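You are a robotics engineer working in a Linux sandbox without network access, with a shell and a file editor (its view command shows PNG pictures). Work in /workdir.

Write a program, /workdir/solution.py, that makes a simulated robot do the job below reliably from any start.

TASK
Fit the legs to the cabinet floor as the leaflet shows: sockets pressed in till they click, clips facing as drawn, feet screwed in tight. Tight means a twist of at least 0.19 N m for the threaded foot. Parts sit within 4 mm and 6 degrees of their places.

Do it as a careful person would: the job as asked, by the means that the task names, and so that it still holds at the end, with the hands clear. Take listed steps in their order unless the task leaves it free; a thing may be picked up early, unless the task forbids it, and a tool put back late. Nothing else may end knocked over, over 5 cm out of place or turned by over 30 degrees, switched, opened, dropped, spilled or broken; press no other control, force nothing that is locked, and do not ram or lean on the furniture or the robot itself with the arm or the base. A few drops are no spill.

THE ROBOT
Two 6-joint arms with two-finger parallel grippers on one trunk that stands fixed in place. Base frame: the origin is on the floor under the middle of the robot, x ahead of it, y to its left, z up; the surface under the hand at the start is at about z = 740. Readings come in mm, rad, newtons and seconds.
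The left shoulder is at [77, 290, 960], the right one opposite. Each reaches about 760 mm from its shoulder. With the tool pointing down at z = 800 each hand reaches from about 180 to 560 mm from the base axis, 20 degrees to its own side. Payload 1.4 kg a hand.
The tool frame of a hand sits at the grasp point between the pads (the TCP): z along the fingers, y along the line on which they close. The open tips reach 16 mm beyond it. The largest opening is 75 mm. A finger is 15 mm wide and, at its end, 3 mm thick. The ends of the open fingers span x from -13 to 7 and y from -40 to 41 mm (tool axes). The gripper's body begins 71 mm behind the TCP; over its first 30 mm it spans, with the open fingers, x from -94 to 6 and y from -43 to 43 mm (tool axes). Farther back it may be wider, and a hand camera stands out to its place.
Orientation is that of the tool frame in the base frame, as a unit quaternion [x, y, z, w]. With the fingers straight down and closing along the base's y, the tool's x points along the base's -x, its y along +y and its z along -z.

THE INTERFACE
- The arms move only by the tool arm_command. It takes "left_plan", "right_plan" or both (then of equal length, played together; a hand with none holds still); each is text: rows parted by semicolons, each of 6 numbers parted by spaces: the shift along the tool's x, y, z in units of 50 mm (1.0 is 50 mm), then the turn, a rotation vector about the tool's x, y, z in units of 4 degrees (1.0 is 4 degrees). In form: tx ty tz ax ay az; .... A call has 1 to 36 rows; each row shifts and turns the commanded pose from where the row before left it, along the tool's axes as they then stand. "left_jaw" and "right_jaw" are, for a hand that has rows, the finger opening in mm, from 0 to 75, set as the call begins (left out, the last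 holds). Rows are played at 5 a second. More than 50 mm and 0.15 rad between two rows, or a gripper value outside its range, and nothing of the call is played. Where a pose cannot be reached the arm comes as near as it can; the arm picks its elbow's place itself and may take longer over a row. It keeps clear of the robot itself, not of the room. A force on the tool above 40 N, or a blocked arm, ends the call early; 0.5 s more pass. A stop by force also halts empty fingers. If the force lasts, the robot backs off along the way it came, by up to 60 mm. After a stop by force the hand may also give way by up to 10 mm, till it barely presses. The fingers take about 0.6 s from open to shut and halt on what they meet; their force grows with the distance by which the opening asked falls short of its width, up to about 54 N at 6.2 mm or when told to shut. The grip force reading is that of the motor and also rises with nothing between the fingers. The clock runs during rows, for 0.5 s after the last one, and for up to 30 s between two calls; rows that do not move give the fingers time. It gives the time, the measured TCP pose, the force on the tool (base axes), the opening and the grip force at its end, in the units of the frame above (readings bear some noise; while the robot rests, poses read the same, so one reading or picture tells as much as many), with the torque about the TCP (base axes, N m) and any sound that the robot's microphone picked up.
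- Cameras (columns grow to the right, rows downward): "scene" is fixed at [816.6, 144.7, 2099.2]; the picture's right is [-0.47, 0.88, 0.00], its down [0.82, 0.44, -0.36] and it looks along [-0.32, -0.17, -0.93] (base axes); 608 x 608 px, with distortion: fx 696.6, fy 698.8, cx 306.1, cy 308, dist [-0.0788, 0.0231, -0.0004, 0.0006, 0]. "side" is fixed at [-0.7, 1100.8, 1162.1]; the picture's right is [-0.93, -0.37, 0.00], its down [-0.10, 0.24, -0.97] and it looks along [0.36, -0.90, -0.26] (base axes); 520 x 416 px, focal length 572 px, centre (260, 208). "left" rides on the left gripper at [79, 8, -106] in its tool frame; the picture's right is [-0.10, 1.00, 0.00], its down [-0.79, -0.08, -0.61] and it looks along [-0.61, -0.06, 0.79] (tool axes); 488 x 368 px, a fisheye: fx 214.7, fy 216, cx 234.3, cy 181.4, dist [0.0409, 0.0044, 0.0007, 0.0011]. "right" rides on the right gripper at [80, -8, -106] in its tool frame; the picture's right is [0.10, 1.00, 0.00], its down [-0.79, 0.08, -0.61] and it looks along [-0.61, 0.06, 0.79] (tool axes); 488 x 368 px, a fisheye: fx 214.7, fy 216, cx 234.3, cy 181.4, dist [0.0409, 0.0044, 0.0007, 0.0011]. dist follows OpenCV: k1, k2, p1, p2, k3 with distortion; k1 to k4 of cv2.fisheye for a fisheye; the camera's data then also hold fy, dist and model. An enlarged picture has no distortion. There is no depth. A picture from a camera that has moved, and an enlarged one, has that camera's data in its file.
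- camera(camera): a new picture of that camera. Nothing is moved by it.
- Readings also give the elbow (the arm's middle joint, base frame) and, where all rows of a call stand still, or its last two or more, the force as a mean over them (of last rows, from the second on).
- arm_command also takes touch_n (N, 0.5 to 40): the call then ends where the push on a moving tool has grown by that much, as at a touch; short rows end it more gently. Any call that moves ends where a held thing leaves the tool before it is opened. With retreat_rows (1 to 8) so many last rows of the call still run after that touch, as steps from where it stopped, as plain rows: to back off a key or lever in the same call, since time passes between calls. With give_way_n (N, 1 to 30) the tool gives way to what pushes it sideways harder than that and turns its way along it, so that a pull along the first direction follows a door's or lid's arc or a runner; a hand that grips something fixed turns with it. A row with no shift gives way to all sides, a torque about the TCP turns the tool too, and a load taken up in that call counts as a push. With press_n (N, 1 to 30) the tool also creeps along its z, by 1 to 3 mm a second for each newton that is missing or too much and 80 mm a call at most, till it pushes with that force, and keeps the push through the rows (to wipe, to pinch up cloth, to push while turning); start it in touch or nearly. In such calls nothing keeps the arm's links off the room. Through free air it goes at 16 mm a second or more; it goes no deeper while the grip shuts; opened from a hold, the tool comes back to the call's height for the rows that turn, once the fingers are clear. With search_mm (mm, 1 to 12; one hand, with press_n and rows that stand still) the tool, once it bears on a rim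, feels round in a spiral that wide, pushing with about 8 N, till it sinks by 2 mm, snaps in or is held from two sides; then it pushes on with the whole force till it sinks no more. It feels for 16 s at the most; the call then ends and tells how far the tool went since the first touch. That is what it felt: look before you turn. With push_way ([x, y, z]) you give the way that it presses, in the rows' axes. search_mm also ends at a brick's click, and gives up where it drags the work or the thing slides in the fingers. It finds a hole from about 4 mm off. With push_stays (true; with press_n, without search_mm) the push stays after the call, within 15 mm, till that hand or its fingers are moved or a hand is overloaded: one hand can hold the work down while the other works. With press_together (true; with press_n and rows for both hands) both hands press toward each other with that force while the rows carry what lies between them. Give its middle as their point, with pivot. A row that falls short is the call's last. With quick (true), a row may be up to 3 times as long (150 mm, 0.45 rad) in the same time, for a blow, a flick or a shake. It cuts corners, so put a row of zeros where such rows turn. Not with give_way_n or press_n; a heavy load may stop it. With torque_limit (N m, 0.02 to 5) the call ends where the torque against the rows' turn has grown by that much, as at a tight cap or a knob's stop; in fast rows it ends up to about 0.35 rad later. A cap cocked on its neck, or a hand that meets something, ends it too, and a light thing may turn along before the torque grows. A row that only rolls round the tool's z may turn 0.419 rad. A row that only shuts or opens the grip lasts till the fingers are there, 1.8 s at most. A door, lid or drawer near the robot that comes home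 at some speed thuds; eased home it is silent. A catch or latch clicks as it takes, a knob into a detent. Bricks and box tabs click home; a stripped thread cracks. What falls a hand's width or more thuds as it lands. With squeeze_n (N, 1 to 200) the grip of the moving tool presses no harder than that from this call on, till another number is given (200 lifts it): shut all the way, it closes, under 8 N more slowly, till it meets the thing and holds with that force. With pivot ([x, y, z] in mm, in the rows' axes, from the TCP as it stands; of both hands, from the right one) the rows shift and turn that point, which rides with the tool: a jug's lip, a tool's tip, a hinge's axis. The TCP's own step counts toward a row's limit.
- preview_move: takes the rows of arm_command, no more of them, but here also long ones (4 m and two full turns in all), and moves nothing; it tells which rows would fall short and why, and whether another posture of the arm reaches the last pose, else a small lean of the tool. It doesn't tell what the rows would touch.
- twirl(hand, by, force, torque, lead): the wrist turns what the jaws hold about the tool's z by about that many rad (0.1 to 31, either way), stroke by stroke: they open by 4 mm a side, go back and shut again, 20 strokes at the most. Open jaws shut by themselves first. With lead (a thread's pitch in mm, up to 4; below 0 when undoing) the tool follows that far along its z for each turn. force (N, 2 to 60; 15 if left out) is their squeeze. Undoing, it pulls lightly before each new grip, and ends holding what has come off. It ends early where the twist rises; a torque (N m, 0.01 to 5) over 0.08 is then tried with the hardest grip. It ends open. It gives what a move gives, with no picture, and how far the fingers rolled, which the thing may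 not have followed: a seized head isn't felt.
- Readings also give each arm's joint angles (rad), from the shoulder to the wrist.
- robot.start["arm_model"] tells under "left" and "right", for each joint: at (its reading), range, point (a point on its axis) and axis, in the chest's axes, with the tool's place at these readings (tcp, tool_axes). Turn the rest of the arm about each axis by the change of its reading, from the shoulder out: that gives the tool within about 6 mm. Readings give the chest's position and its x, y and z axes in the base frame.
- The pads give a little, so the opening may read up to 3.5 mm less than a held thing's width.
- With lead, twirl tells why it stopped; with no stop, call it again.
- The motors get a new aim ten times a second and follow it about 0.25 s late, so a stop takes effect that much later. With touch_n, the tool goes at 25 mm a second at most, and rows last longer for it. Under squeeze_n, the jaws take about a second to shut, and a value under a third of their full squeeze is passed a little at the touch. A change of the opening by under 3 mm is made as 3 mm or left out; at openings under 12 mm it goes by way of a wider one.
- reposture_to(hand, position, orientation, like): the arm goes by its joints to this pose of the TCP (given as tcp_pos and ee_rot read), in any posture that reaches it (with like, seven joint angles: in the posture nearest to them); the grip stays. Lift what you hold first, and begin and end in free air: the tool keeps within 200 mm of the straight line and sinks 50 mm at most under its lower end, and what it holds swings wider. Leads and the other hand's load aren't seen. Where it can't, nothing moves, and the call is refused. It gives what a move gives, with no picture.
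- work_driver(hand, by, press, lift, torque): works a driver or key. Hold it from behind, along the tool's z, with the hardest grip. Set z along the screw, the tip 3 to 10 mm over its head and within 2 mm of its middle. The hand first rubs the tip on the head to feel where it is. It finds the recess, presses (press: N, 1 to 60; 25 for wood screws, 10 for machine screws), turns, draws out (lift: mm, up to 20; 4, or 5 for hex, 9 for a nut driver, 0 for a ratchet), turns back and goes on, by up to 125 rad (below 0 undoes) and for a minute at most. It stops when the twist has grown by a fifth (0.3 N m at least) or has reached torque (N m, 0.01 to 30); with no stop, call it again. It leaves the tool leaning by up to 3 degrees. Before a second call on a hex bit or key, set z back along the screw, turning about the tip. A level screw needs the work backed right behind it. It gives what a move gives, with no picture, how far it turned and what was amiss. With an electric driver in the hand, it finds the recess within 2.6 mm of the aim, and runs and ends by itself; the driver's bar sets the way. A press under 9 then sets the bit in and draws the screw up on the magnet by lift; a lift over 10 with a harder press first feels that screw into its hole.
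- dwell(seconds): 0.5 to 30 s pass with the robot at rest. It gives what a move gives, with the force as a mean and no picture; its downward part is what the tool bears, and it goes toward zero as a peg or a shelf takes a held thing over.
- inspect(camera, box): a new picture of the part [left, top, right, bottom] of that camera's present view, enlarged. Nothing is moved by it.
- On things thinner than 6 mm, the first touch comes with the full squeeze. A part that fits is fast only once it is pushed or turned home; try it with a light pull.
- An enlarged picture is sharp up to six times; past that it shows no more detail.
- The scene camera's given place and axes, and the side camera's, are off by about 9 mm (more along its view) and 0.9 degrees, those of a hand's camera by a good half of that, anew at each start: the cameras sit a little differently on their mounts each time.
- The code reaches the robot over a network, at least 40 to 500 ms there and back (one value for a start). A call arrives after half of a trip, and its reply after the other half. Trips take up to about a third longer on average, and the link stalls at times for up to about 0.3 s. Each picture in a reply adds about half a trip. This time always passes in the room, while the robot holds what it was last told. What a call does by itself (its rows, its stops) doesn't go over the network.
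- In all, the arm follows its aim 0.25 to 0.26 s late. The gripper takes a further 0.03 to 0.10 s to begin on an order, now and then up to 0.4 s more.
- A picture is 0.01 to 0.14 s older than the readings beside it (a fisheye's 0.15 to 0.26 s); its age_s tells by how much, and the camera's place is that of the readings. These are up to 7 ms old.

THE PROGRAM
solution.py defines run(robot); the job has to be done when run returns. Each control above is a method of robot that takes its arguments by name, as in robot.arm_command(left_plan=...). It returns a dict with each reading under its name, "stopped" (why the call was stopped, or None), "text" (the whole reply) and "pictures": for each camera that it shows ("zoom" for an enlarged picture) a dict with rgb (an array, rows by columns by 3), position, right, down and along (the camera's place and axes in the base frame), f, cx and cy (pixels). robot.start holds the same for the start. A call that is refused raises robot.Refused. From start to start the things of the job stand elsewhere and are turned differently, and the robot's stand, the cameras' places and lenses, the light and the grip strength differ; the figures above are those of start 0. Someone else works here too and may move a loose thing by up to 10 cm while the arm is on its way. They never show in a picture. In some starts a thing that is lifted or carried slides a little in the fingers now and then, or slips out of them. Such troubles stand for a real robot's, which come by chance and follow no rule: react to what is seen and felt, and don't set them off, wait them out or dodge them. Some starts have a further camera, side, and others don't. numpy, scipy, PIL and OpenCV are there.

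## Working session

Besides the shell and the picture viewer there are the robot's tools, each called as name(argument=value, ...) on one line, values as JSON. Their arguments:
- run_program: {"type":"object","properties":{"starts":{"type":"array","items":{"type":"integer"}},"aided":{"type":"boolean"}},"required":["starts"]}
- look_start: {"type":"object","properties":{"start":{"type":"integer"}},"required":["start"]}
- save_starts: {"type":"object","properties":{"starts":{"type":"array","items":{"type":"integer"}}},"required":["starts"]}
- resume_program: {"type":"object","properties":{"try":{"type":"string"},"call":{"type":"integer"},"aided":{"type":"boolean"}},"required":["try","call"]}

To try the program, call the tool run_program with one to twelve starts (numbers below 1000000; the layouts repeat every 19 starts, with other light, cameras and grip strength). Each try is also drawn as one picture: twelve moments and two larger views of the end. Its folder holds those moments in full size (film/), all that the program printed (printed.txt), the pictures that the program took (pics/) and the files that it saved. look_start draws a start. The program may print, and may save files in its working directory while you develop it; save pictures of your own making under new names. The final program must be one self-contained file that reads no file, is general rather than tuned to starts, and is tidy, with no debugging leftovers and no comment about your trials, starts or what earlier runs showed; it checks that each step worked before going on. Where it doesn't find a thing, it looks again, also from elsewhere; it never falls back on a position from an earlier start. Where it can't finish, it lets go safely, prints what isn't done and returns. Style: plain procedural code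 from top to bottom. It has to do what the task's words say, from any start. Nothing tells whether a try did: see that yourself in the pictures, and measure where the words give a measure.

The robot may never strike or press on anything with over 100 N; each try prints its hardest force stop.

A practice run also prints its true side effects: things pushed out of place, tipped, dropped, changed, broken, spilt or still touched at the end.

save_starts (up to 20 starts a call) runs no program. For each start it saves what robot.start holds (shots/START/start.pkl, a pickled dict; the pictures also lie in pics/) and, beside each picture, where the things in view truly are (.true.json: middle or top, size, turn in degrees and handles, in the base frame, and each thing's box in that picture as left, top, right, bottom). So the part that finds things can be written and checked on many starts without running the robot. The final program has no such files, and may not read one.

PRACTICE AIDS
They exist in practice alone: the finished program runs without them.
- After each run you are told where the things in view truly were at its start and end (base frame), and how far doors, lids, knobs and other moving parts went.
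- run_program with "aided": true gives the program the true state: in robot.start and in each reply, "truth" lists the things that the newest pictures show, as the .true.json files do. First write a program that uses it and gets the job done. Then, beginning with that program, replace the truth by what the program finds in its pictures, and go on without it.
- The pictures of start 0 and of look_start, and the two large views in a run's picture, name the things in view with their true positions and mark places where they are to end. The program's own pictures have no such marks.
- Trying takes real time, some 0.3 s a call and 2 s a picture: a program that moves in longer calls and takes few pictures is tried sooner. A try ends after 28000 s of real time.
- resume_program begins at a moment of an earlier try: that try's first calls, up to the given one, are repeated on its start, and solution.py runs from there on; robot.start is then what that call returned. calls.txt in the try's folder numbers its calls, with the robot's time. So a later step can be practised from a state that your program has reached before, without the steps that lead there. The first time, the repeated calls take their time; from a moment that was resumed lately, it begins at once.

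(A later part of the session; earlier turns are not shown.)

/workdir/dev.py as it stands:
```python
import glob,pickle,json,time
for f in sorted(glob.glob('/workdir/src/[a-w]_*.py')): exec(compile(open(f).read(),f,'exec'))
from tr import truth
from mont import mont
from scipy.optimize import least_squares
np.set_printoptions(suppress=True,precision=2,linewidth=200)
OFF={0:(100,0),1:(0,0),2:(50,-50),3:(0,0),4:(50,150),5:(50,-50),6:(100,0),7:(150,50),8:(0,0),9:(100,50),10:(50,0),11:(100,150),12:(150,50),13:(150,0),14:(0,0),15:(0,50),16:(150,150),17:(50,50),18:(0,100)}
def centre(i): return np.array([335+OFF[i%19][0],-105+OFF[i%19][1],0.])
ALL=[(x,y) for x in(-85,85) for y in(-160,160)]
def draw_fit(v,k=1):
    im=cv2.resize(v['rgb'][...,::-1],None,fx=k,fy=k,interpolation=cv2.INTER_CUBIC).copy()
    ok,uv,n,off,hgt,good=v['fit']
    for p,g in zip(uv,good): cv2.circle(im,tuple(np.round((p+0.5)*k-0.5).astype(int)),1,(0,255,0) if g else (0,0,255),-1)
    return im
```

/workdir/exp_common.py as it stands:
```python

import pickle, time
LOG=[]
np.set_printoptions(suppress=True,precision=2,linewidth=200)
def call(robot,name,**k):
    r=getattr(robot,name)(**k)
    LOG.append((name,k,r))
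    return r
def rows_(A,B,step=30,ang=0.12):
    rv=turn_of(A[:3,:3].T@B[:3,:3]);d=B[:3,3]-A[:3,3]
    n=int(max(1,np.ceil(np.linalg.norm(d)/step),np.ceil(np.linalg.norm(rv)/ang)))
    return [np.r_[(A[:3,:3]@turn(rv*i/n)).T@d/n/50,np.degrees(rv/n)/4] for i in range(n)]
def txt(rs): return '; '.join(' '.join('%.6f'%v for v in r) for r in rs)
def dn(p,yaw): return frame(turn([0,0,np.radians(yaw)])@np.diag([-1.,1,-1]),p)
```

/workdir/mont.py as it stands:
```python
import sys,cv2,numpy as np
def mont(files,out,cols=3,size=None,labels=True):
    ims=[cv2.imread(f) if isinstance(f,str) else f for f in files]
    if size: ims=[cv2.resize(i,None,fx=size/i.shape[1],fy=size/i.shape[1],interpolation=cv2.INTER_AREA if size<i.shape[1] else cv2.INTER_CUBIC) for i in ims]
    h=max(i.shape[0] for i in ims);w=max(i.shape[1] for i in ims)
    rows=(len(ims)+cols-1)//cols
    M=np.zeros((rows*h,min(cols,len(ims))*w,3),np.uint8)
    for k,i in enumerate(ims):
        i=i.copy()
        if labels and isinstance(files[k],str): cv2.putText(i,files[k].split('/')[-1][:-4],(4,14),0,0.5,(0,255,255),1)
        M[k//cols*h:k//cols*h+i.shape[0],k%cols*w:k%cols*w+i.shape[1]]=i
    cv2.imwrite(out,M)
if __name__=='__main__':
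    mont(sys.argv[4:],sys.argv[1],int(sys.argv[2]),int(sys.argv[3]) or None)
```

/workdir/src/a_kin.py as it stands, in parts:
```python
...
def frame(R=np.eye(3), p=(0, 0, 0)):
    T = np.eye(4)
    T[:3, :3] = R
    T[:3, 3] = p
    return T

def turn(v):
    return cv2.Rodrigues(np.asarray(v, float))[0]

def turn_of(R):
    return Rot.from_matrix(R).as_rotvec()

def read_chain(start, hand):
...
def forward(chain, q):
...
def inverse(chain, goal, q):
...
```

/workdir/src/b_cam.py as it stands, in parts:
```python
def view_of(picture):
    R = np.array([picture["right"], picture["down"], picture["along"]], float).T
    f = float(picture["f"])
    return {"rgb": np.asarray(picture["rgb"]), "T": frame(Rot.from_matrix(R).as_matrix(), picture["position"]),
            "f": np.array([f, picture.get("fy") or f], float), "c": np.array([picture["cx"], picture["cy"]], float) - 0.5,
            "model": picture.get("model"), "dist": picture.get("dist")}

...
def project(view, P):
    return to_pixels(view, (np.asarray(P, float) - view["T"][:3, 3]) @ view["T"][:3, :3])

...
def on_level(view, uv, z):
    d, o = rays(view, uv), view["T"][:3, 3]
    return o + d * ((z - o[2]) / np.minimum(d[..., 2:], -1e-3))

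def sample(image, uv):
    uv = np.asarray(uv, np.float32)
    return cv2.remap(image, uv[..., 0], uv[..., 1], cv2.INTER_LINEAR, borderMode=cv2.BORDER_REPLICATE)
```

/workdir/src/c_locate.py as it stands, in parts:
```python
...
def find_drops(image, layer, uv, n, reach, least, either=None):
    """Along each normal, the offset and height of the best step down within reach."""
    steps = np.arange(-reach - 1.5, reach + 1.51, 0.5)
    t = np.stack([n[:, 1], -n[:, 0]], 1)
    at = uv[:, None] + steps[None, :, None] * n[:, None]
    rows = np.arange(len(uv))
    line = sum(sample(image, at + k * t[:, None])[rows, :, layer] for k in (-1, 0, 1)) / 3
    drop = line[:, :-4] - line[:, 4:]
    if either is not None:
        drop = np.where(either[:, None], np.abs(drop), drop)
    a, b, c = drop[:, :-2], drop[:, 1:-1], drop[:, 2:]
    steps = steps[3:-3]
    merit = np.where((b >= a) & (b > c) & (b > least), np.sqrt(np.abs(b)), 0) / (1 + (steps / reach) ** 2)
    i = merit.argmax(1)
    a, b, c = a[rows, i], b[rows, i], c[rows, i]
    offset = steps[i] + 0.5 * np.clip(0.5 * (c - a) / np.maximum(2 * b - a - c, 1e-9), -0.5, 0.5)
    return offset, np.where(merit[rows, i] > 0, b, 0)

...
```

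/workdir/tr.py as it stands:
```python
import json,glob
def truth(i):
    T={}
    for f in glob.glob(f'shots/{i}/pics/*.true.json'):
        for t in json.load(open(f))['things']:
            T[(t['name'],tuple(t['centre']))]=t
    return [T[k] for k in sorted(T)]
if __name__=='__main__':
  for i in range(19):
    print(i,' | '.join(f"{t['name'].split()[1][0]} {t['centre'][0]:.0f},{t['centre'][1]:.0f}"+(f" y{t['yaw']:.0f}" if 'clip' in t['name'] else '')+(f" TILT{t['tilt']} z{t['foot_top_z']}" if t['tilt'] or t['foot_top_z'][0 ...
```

run_program(starts=[16], aided=true)

```text
start 16: the program crashed; ended at 84 s after 50 calls; force stops 0; side effects: none; picture: runs/008_start16/film.png
truly, at the start (base frame, mm): leg tube middle [528.0, 307.0, 804.0], turned -90.0 degrees; leg tube middle [528.0, -217.0, 804.0], turned -90.0 degrees; leg tube middle [594.0, 307.0, 804.0], turned -90.0 degrees; leg tube middle [594.0, -217.0, 804.0], turned -90.0 degrees; kickboard clip middle [359.0, 456.0, 759.0], turned -173.0 degrees; kickboard clip middle [352.0, -315.0, 759.0], turned -92.0 degrees; kickboard clip middle [597.0, 468.0, 759.0], turned -116.0 degrees; kickboard clip middle [435.0, -316.0, 759.0], turned -84.0 degrees; leg socket middle [370.0, 331.0, 772.0], turned -131.0 degrees; threaded foot middle [475.0, 417.0, 774.0], turned -175.0 degrees; leg socket middle [365.0, -227.0, 772.0], turned -90.0 degrees; threaded foot middle [522.0, -300.0, 774.0], turned -90.0 degrees; leg socket middle [450.0, 317.0, 772.0], turned -90.0 degrees; threaded foot middle [605.0, 390.0, 774.0], turned -90.0 degrees; leg socket middle [450.0, -227.0, 772.0], turned -90.0 degrees; threaded foot middle [605.0, -300.0, 774.0], turned -90.0 degrees
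truly, at the end (base frame, mm): leg tube middle [528.0, 307.0, 804.0], turned -90.0 degrees; leg tube middle [528.0, -217.0, 804.0], turned -90.0 degrees; leg tube middle [594.0, 307.0, 804.0], turned -90.0 degrees; leg tube middle [594.0, -217.0, 804.0], turned -90.0 degrees; kickboard clip middle [359.0, 456.0, 759.0], turned -173.0 degrees; kickboard clip middle [352.0, -315.0, 759.0], turned -92.0 degrees; kickboard clip middle [597.0, 468.0, 759.0], turned -116.0 degrees; kickboard clip middle [435.0, -316.0, 759.0], turned -84.0 degrees; leg socket middle [370.0, 331.0, 772.0], turned -131.0 degrees; threaded foot middle [475.0, 417.0, 774.0], turned -175.0 degrees; leg socket middle [365.0, -227.0, 772.0], turned -90.0 degrees; threaded foot middle [522.0, -300.0, 774.0], turned -90.0 degrees; leg socket middle [450.0, 317.0, 772.0], turned -90.0 degrees; threaded foot middle [605.0, 390.0, 774.0], turned -90.0 degrees; leg socket middle [450.0, -227.0, 772.0], turned -90.0 degrees; threaded foot middle [605.0, -300.0, 774.0], turned -90.0 degrees
 array([-0. , -3.2, 10.2, -7.1, -0. , -0. ]))
l 1 [-38.5  -3.7 -29. ] [ 7. 28. -1. 13. 10. 13.] 
l 2 [-33.1  -2.2 -28.1] [ 9. 47. 34. 26. 12. 14.] 
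l 3 [-34.3  -3.6 -25.1] [ 8. 47. 44. 34. 12. 11.] 
    down [-35.9  -3.9 -27.5] [-34.4  -4.2 -26.6] [-35.8  -4.3 -27. ] [-38.1  -4.5 -26.7]
r 0 [-0.2  0.4  2.4] [ 9. 21. 16. 16.  9. 13.] (array([356., -64., 906.]), array([-0. ,  0.6,  3.1, -3.7,  0. , -0. ]))
r 1 [-0.5  0.2 -0.3] [ 8. 21. 14. 15.  9. 10.] 
r 2 [-0.  -0.   0.6] [ 7. 25. 11. 13.  7. 12.] 
r 3 [-0.   0.5 -0.4] [ 6. 22. 13. 13.  8. 11.] 
    down [-0.9 -0.1 -1.2] [-1.4 -0.4 -1.2] [-1.4 -0.4 -0.8] [-1.8 -0.4  0.8]
l 0 [ -9.9   1.9 -23.8] [  6. 137. 252. 133.  12.   8.] (array([553., 162., 907.]), array([  0. ,  17.6, -32.3,  14.7,  -0. ,  -0. ]))
l 1 [-19.8   6.5 -40.6] [  7. 290. 654. 322.   8.   9.] 
l 2 [-38.3  11.5 -26.4] [   8.  681. 1446.  717.   10.   12.] 
l 3 [-134.3   38.2  -64.2] [   7. 1446. 3022. 1525.   11.   13.] 
    down [-147.2   42.   -70.6] [-163.    46.1  -75.6] [-181.    51.   -79.6] [-218.6   61.5  -91.5]
r 0 [ 8.1  4.6 -7.5] [  8. 246. 447. 217.   9.  14.] (array([475.,  10., 919.]), array([ -0. ,   8.5, -13.7,   5.2,  -0. ,  -0. ]))
r 1 [-11.2  -8.2 -49.9] [   9.  605. 1302.  645.    7.   12.] 
r 2 [-91.5 -58.3 -60.5] [   4. 1430. 2993. 1513.    7.    7.] 
r 3 [-247.  -166.2 -141.4] [  20. 2681. 5664. 2944.   19.   22.] 
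    down [-244.4 -164.2 -137.7] [-244.4 -164.2 -134.7] [-244.4 -164.2 -131.7] [-244.5 -164.3 -125.8]
l 0 [3.2 7.6 1.8] [  24. 1401. 2949. 1466.   23.   67.] (array([508., 249., 911.]), array([ 0. , -2.3,  8.5, -6.2, -0. ,  0. ]))
Traceback (most recent call last):
  File "solution.py", line 146, in run
    M,qm,r=play(h,[back,back]+[back+(end-back)*f for f in(0.5,0.8,0.93,1)])
           ~~~~^^^^^^^^^^^^^^^^^^^^^^^^^^^^^^^^^^^^^^^^^^^^^^^^^^^^^^^^^^^^
  File "solution.py", line 130, in play
    r=call(robot,'arm_command',**{h+'_plan':txt(sum([rows_(a,b) for a,b in zip(W,W[1:])],[]))})
  File "solution.py", line 111, in call
    r=getattr(robot,name)(**k)
Refused: the rows must be a list of 1 to 36 entries
```

```bash
cd /workdir && head -12 runs/008_start16/printed.txt; cat > an4.py <<'E'
from dev import *
exec(open('exp_common.py').read())
s=pickle.load(open('shots/0/start.pkl','rb'));ch=read_chain(s,'left')
print('max radius from (60,300) by yaw rel. to radial, tool down, q3>=0.45')
for z in(760,780,800,850,880,900,930,960,1000):
    o=[]
    for yaw in(0,45,90,115):
        q=ch['at'];rs=[]
        for rg in (range(300,760,5),range(300,40,-5)):
          q=ch['at']
          for r in rg:
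            q,e=inverse(ch,dn([60+r,300,z],yaw),q)
            if e>0.5:break
            ql=q
          rs.append((r,ql[1:4].round(2)))
        o.append((rs[1][0],rs[0][0]))
    print(z,o,rs)
for i in range(19):
    c=centre(i)
    print(i,c[:2],[ (round(np.hypot(c[0]+x-60,c[1]+y-300)),round(np.hypot(c[0]+x-60,c[1]+y+300))) for x,y in ALL],[(t['name'].split()[1],round(np.hypot(t['centre'][0]-60,abs(t['centre'][1])-300))) for t in truth(i) if not 160<np.hypot(t['centre'][0]-60,abs(t['centre'][1])-300)<480])
E
python3 an4.py
```

```text
l 0 [-2.2 -0.1 -4.2] [ 6. 18. 15. 14. 11. 12.] (array([462., 204., 901.]), array([-0. ,  0.2,  3.7, -3.8, -0. ,  0. ]))
l 1 [1.6 0.8 0.9] [ 8. 13. 26. 19. 11. 12.] 
l 2 [-0.6  0.9 -0.7] [ 9. 23.  7.  5.  9. 12.] 
l 3 [-2.3 -0.3  1. ] [  8.  38. -13.  -4.  11.  10.] 
    down [-2.3 -0.2  0.4] [-1.6 -0.4  1.6] [-1.1 -0.7  1.4] [-1.9 -0.4  1.5]
r 0 [-3.1 -3.4 -3.2] [ 7. 21.  9. 16. 10. 11.] (array([233., -96., 904.]), array([-0. ,  1.2,  2.8, -3.9, -0. , -0. ]))
r 1 [ 1.  -0.6 -0.5] [ 9. 18. 10. 15.  7. 12.] 
r 2 [ 0.4  1.2 -0.7] [ 7. 16. 11. 11.  7. 11.] 
r 3 [0.6 0.2 0.9] [11. 14. 17. 16. 12. 13.] 
    down [0.3 0.3 2. ] [0.  0.4 1.5] [-0.4  0.8  1.8] [-1.4 -0.1  1.3]
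l 0 [-33.1  -3.  -18.7] [ 8. 52. 51. 32. 10. 13.] (array([599., 346., 914.]), array([-0. , -3.2, 10.2, -7.1, -0. , -0. ]))
l 1 [-38.5  -3.7 -29. ] [ 7. 28. -1. 13. 10. 13.] 
max radius from (60,300) by yaw rel. to radial, tool down, q3>=0.45
760 [(50, 495), (55, 505), (80, 535), (100, 555)] [(555, array([1.41, 0.41, 1.32])), (100, array([-0.19,  3.05,  0.28]))]
780 [(45, 490), (45, 505), (65, 535), (85, 555)] [(555, array([1.45, 0.24, 1.45])), (85, array([-0.47,  3.05,  0.57]))]
800 [(45, 490), (45, 500), (45, 530), (45, 550)] [(550, array([1.33, 0.42, 1.4 ])), (45, array([-0.94,  3.05,  1.02]))]
850 [(45, 475), (45, 490), (45, 520), (45, 540)] [(540, array([1.24, 0.4 , 1.51])), (45, array([-1.02,  2.86,  1.3 ]))]
880 [(45, 465), (45, 480), (45, 510), (45, 525)] [(525, array([1.08, 0.58, 1.48])), (45, array([-1.01,  2.74,  1.41]))]
900 [(45, 455), (45, 470), (45, 500), (45, 515)] [(515, array([1.01, 0.64, 1.49])), (45, array([-1.  ,  2.66,  1.48]))]
930 [(45, 435), (45, 450), (45, 480), (55, 495)] [(495, array([0.89, 0.75, 1.5 ])), (55, array([-0.92,  2.53,  1.53]))]
960 [(45, 410), (45, 420), (65, 450), (90, 470)] [(470, array([0.75, 0.87, 1.52])), (90, array([-0.76,  2.38,  1.52]))]
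1000 [(90, 360), (100, 370), (125, 400), (145, 420)] [(420, array([0.52, 1.09, 1.54])), (145, array([-0.51,  2.12,  1.53]))]
0 [ 435. -105.] [(635, 292), (380, 458), (729, 461), (521, 581)] [('tube', 489), ('tube', 505), ('foot', 517), ('foot', 497)]
1 [ 335. -105.] [(596, 193), (310, 403), (670, 362), (435, 506)] []
2 [ 385. -155.] [(660, 240), (380, 388), (739, 410), (505, 511)] [('foot', 488)]
3 [ 335. -105.] [(596, 193), (310, 403), (670, 362), (435, 506)] [('clip', 149), ('foot', 506)]
4 [385.  45.] [(479, 303), (258, 559), (583, 450), (421, 650)] [('foot', 514)]
5 [ 385. -155.] [(660, 240), (380, 388), (739, 410), (505, 511)] [('foot', 488)]
6 [ 435. -105.] [(635, 292), (380, 458), (729, 461), (521, 581)] [('tube', 489), ('foot', 517), ('foot', 499)]
7 [485. -55.] [(617, 350), (392, 529), (725, 517), (546, 651)] [('clip', 495), ('tube', 534), ('tube', 542), ('foot', 554), ('foot', 672)]
8 [ 335. -105.] [(596, 193), (310, 403), (670, 362), (435, 506)] []
9 [435. -55.] [(591, 302), (349, 498), (691, 468), (500, 613)] [('tube', 484), ('foot', 499), ('foot', 508)]
10 [ 385. -105.] [(614, 243), (343, 429), (698, 411), (478, 542)] [('foot', 562)]
11 [435.  45.] [(506, 344), (305, 582), (620, 496), (470, 683)] [('tube', 491), ('foot', 495), ('foot', 503), ('foot', 529)]
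12 [485. -55.] [(617, 350), (392, 529), (725, 517), (546, 651)] [('tube', 534), ('tube', 542), ('foot', 554), ('foot', 591)]
13 [ 485. -105.] [(659, 342), (419, 492), (761, 511), (566, 621)] [('tube', 489), ('tube', 491), ('tube', 538), ('tube', 553), ('foot', 499), ('foot', 530), ('foot', 565), ('foot', 548)]
14 [ 335. -105.] [(596, 193), (310, 403), (670, 362), (435, 506)] [('clip', 149)]
15 [335. -55.] [(549, 208), (272, 447), (628, 370), (409, 542)] [('clip', 149), ('socket', 159), ('socket', 157)]
16 [485.  45.] [(536, 387), (353, 609), (658, 543), (519, 718)] [('clip', 563), ('tube', 540), ('tube', 534), ('foot', 545), ('foot', 552)]
17 [385. -55.] [(568, 255), (309, 471), (658, 419), (454, 576)] [('tube', 545)]
18 [335.  -5.] [(502, 233), (239, 493), (588, 384), (388, 580)] [('clip', 156), ('clip', 153), ('socket', 149), ('socket', 158)]
```

```bash
cd /workdir
cat src/a_kin.py src/b_cam.py exp_common.py > solution.py; cat >> solution.py <<'E'
def run(robot):
    s=robot.start
    H=('left','right')
    ch={h:read_chain(s,h) for h in H}
    cmd={h:ch[h]['tool'] for h in ch}
    band=np.array([8,26,20,12,13,12])*1e-3
    def play(Q):
        k={}
        for h,qs in Q.items():
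            W=[cmd[h]]+[forward(ch[h],q)[0] for q in qs];cmd[h]=W[-1]
            k[h]=sum([rows_(a,b,45,0.14) for a,b in zip(W,W[1:])],[])
        n=max(map(len,k.values()))
        return call(robot,'arm_command',**{h+'_plan':txt(v+[np.zeros(6)]*(n-len(v))) for h,v in k.items()})
    for P,pitch in(({'left':[380,200,880],'right':[300,-100,860]},0),({'left':[540,150,880],'right':[540,-100,860]},25)):
        T={h:dn(P[h],0)@frame(turn([0,-np.radians(pitch),0])) for h in H}
        q={h:inverse(ch[h],T[h],ch[h]['at'])[0] for h in H}
        d={h:np.linalg.solve(forward(ch[h],q[h])[1],[0,0,-1,0,0,0]) for h in H}
        sg={h:np.where(np.abs(d[h])>1e-5,np.sign(d[h]),1) for h in H}
        print(q,{h:d[h]*1000 for h in H})
        play({h:[q[h]] for h in H})
        for name,extra,fs in(('step',0.02,(1,)),('two',0.02,(0.5,1)),('four',0.02,(.25,.5,.75,1)),('big3',0.045,(.33,.67,1))):
            E={h:[] for h in H}
            for k in range(5):
                Q={}
                for h in H:
                    back=q[h]-8*d[h]-sg[h]*(band+extra);end=q[h]+sg[h]*band
                    Q[h]=[back,back]+[back+(end-back)*f for f in fs]
                r=play(Q)
                for h in H:E[h].append(np.array(r[h+'_tcp_pos'])-P[h])
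            for h in H: print(name,h[0],np.mean(E[h],0),'sd',np.std(E[h][1:],0),'first',E[h][0]-np.mean(E[h][1:],0))
        r=robot.dwell(seconds=3);print('creep',[np.array(r[h+'_tcp_pos'])-P[h]-E[h][-1] for h in H])
E
```

```text
(no output)
```

run_program(starts=[16], aided=true)

```text
start 16: the program ran to its end; ended at 87 s after 44 calls; force stops 0; side effects: none; picture: runs/009_start16/film.png
truly, at the start (base frame, mm): leg tube middle [528.0, 307.0, 804.0], turned -90.0 degrees; leg tube middle [528.0, -217.0, 804.0], turned -90.0 degrees; leg tube middle [594.0, 307.0, 804.0], turned -90.0 degrees; leg tube middle [594.0, -217.0, 804.0], turned -90.0 degrees; kickboard clip middle [359.0, 456.0, 759.0], turned -173.0 degrees; kickboard clip middle [352.0, -315.0, 759.0], turned -92.0 degrees; kickboard clip middle [597.0, 468.0, 759.0], turned -116.0 degrees; kickboard clip middle [435.0, -316.0, 759.0], turned -84.0 degrees; leg socket middle [370.0, 331.0, 772.0], turned -131.0 degrees; threaded foot middle [475.0, 417.0, 774.0], turned -175.0 degrees; leg socket middle [365.0, -227.0, 772.0], turned -90.0 degrees; threaded foot middle [522.0, -300.0, 774.0], turned -90.0 degrees; leg socket middle [450.0, 317.0, 772.0], turned -90.0 degrees; threaded foot middle [605.0, 390.0, 774.0], turned -90.0 degrees; leg socket middle [450.0, -227.0, 772.0], turned -90.0 degrees; threaded foot middle [605.0, -300.0, 774.0], turned -90.0 degrees
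truly, at the end (base frame, mm): leg tube middle [528.0, 307.0, 804.0], turned -90.0 degrees; leg tube middle [528.0, -217.0, 804.0], turned -90.0 degrees; leg tube middle [594.0, 307.0, 804.0], turned -90.0 degrees; leg tube middle [594.0, -217.0, 804.0], turned -90.0 degrees; kickboard clip middle [359.0, 456.0, 759.0], turned -173.0 degrees; kickboard clip middle [352.0, -315.0, 759.0], turned -92.0 degrees; kickboard clip middle [597.0, 468.0, 759.0], turned -116.0 degrees; kickboard clip middle [435.0, -316.0, 759.0], turned -84.0 degrees; leg socket middle [370.0, 331.0, 772.0], turned -131.0 degrees; threaded foot middle [475.0, 417.0, 774.0], turned -175.0 degrees; leg socket middle [365.0, -227.0, 772.0], turned -90.0 degrees; threaded foot middle [522.0, -300.0, 774.0], turned -90.0 degrees; leg socket middle [450.0, 317.0, 772.0], turned -90.0 degrees; threaded foot middle [605.0, 390.0, 774.0], turned -90.0 degrees; leg socket middle [450.0, -227.0, 772.0], turned -90.0 degrees; threaded foot middle [605.0, -300.0, 774.0], turned -90.0 degrees
{'left': array([0.27, 0.46, 1.66, 1.02, 1.57, 0.27]), 'right': array([0.61, 0.38, 1.86, 0.9 , 1.57, 0.61])} {'left': array([ 0.  ,  1.16,  2.43, -3.59,  0.  , -0.  ]), 'right': array([ 0.  ,  1.58,  2.11, -3.68, -0.  ,  0.  ])}
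step l [-4.96  2.64 -5.04] sd [1.05 0.96 1.14] first [-0.67  1.08  0.42]
step r [-6.08 -3.48 -4.08] sd [0.91 0.79 0.69] first [-3.15  1.48 -0.78]
two l [-6.14  1.36 -4.94] sd [0.26 0.94 0.59] first [-2.32 -0.7  -0.83]
two r [-6.66 -3.04 -5.78] sd [0.75 0.93 1.44] first [-1.67 -0.57 -0.65]
four l [-3.14  0.74 -3.3 ] sd [0.97 0.62 0.29] first [-0.07  0.95  0.37]
four r [-5.1  -3.   -3.66] sd [0.72 0.74 0.64] first [ 0.62  0.5  -1.18]
big3 l [-4.68  0.48 -2.52] sd [0.55 0.44 1.32] first [ 0.1 -0.6 -1.6]
big3 r [-5.94 -3.98 -3.96] sd [0.67 0.54 0.7 ] first [0.55 0.1  1.7 ]
creep [array([ 2.4,  0.1, -0.6]), array([ 2.3,  0.8, -1.1])]
{'left': array([0.32, 0.73, 1.25, 0.75, 1.7 , 0.29]), 'right': array([0.42, 0.83, 1.15, 0.76, 1.74, 0.38])} {'left': array([-0.  ,  0.72,  2.79, -3.51,  0.  , -0.  ]), 'right': array([ 0.  ,  0.79,  2.62, -3.4 , -0.  ,  0.  ])}
step l [-3.78  1.38 -4.18] sd [2.54 0.63 1.12] first [ 0.22 -1.23 -4.9 ]
step r [-5.8  -0.22 -3.6 ] sd [1.36 1.31 1.4 ] first [-2.38  0.65 -0.75]
two l [-4.24  0.64 -3.46] sd [1.86 0.93 1.76] first [1.55 0.95 0.58]
two r [-5.86 -0.2  -3.56] sd [1.3  0.97 2.25] first [ 2.82 -0.25  1.32]
four l [-4.94  1.04 -4.66] sd [1.43 0.8  0.79] first [ 0.8   0.33 -0.55]
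four r [-4.72 -0.96 -3.88] sd [0.87 0.66 1.23] first [ 0.15  0.07 -0.4 ]
big3 l [-7.16 -1.04 -7.62] sd [1.71 1.22 1.08] first [-3.55 -1.58 -2.6 ]
big3 r [-9.62 -2.28 -6.48] sd [1.54 1.59 0.71] first [-0.97  0.23  2.47]
creep [array([ 3.3, -0.4, -0.1]), array([ 3.6,  0.9, -0.1])]
```

```bash
cd /workdir; cat > an5.py <<'E'
from dev import *
s,L=pickle.load(open('runs/005_start14/log.pkl','rb'))
ims=[]
def tv(i):
    last=[r for n,k,r in L[:i] if 'left_tcp_pos' in r][-1]
    tool=frame(Rot.from_quat(last['left_ee_rot']).as_matrix(),last['left_tcp_pos'])
    v=view_of(list(L[i][2]['pictures'].values())[0]);v['T']=np.linalg.inv(tool)@v['T'];return v
v=tv(30);print(v['T'])
for y in(-37.5,37.5):
    Z,X=np.meshgrid(np.arange(-70,30,.25),np.arange(-80,30,.25),indexing='ij')
    im=sample(v['rgb'],project(v,np.stack([X,X*0+y,Z],-1)));im=(255*(im/255.)**0.5).astype(np.uint8)
    im[::40]//=2;im[:,::40]//=2;im[280]=(255,0,0);im[:,320]=(255,0,0);ims.append(im[...,::-1])
s,L=pickle.load(open('runs/006_start14/log.pkl','rb'))
for i in(13,9):
    v=tv(i);print(v['T'][:3,3])
    Z,X=np.meshgrid(np.arange(-230,37,2/3),np.arange(-150,143,2/3),indexing='ij')
    P=np.stack([X,X*0,Z],-1) if i==13 else np.stack([X*0-44,X,Z],-1)
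    im=sample(v['rgb'],project(v,P));im=(255*(im/255.)**0.5).astype(np.uint8)
    im[15::30]//=2;im[:,15::30]//=2;im[345]=(255,0,0);im[:,225]=(255,0,0);ims.append(im[...,::-1])
mont(ims,'v/m5.png',4)
E
python3 an5.py
```

```text
[[  -0.1    -0.79   -0.61   79.47]
 [   1.     -0.08   -0.06    8.  ]
 [  -0.     -0.61    0.79 -105.82]
 [   0.      0.      0.      1.  ]]
[-468.08  894.54 -413.57]
[ 846.25  541.13 -411.01]
```

View /workdir/v/m5.png

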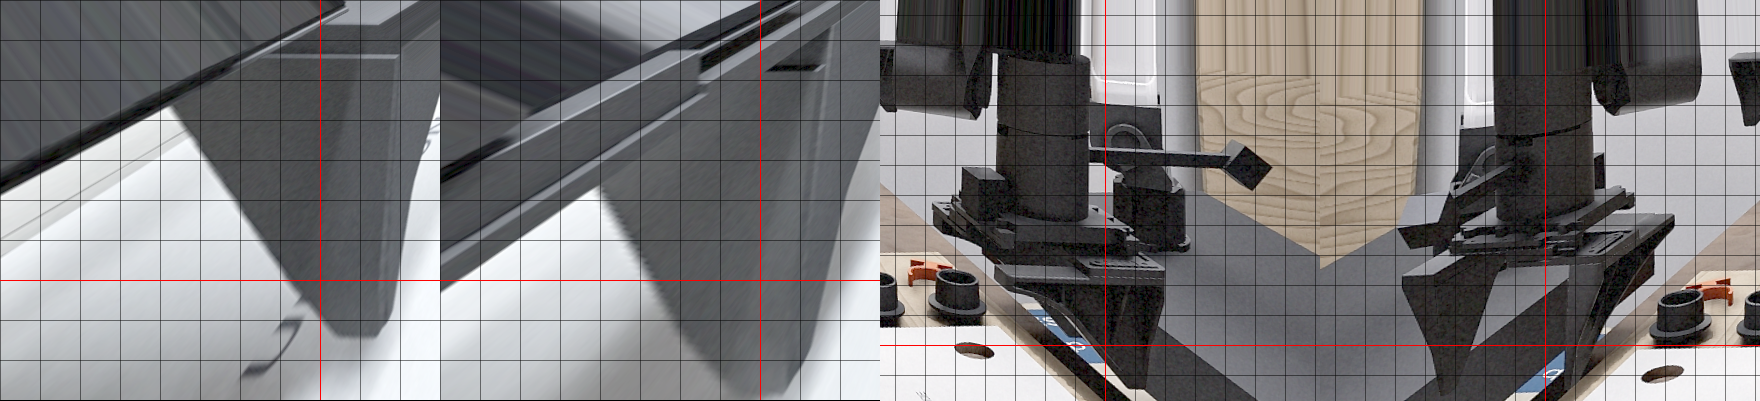

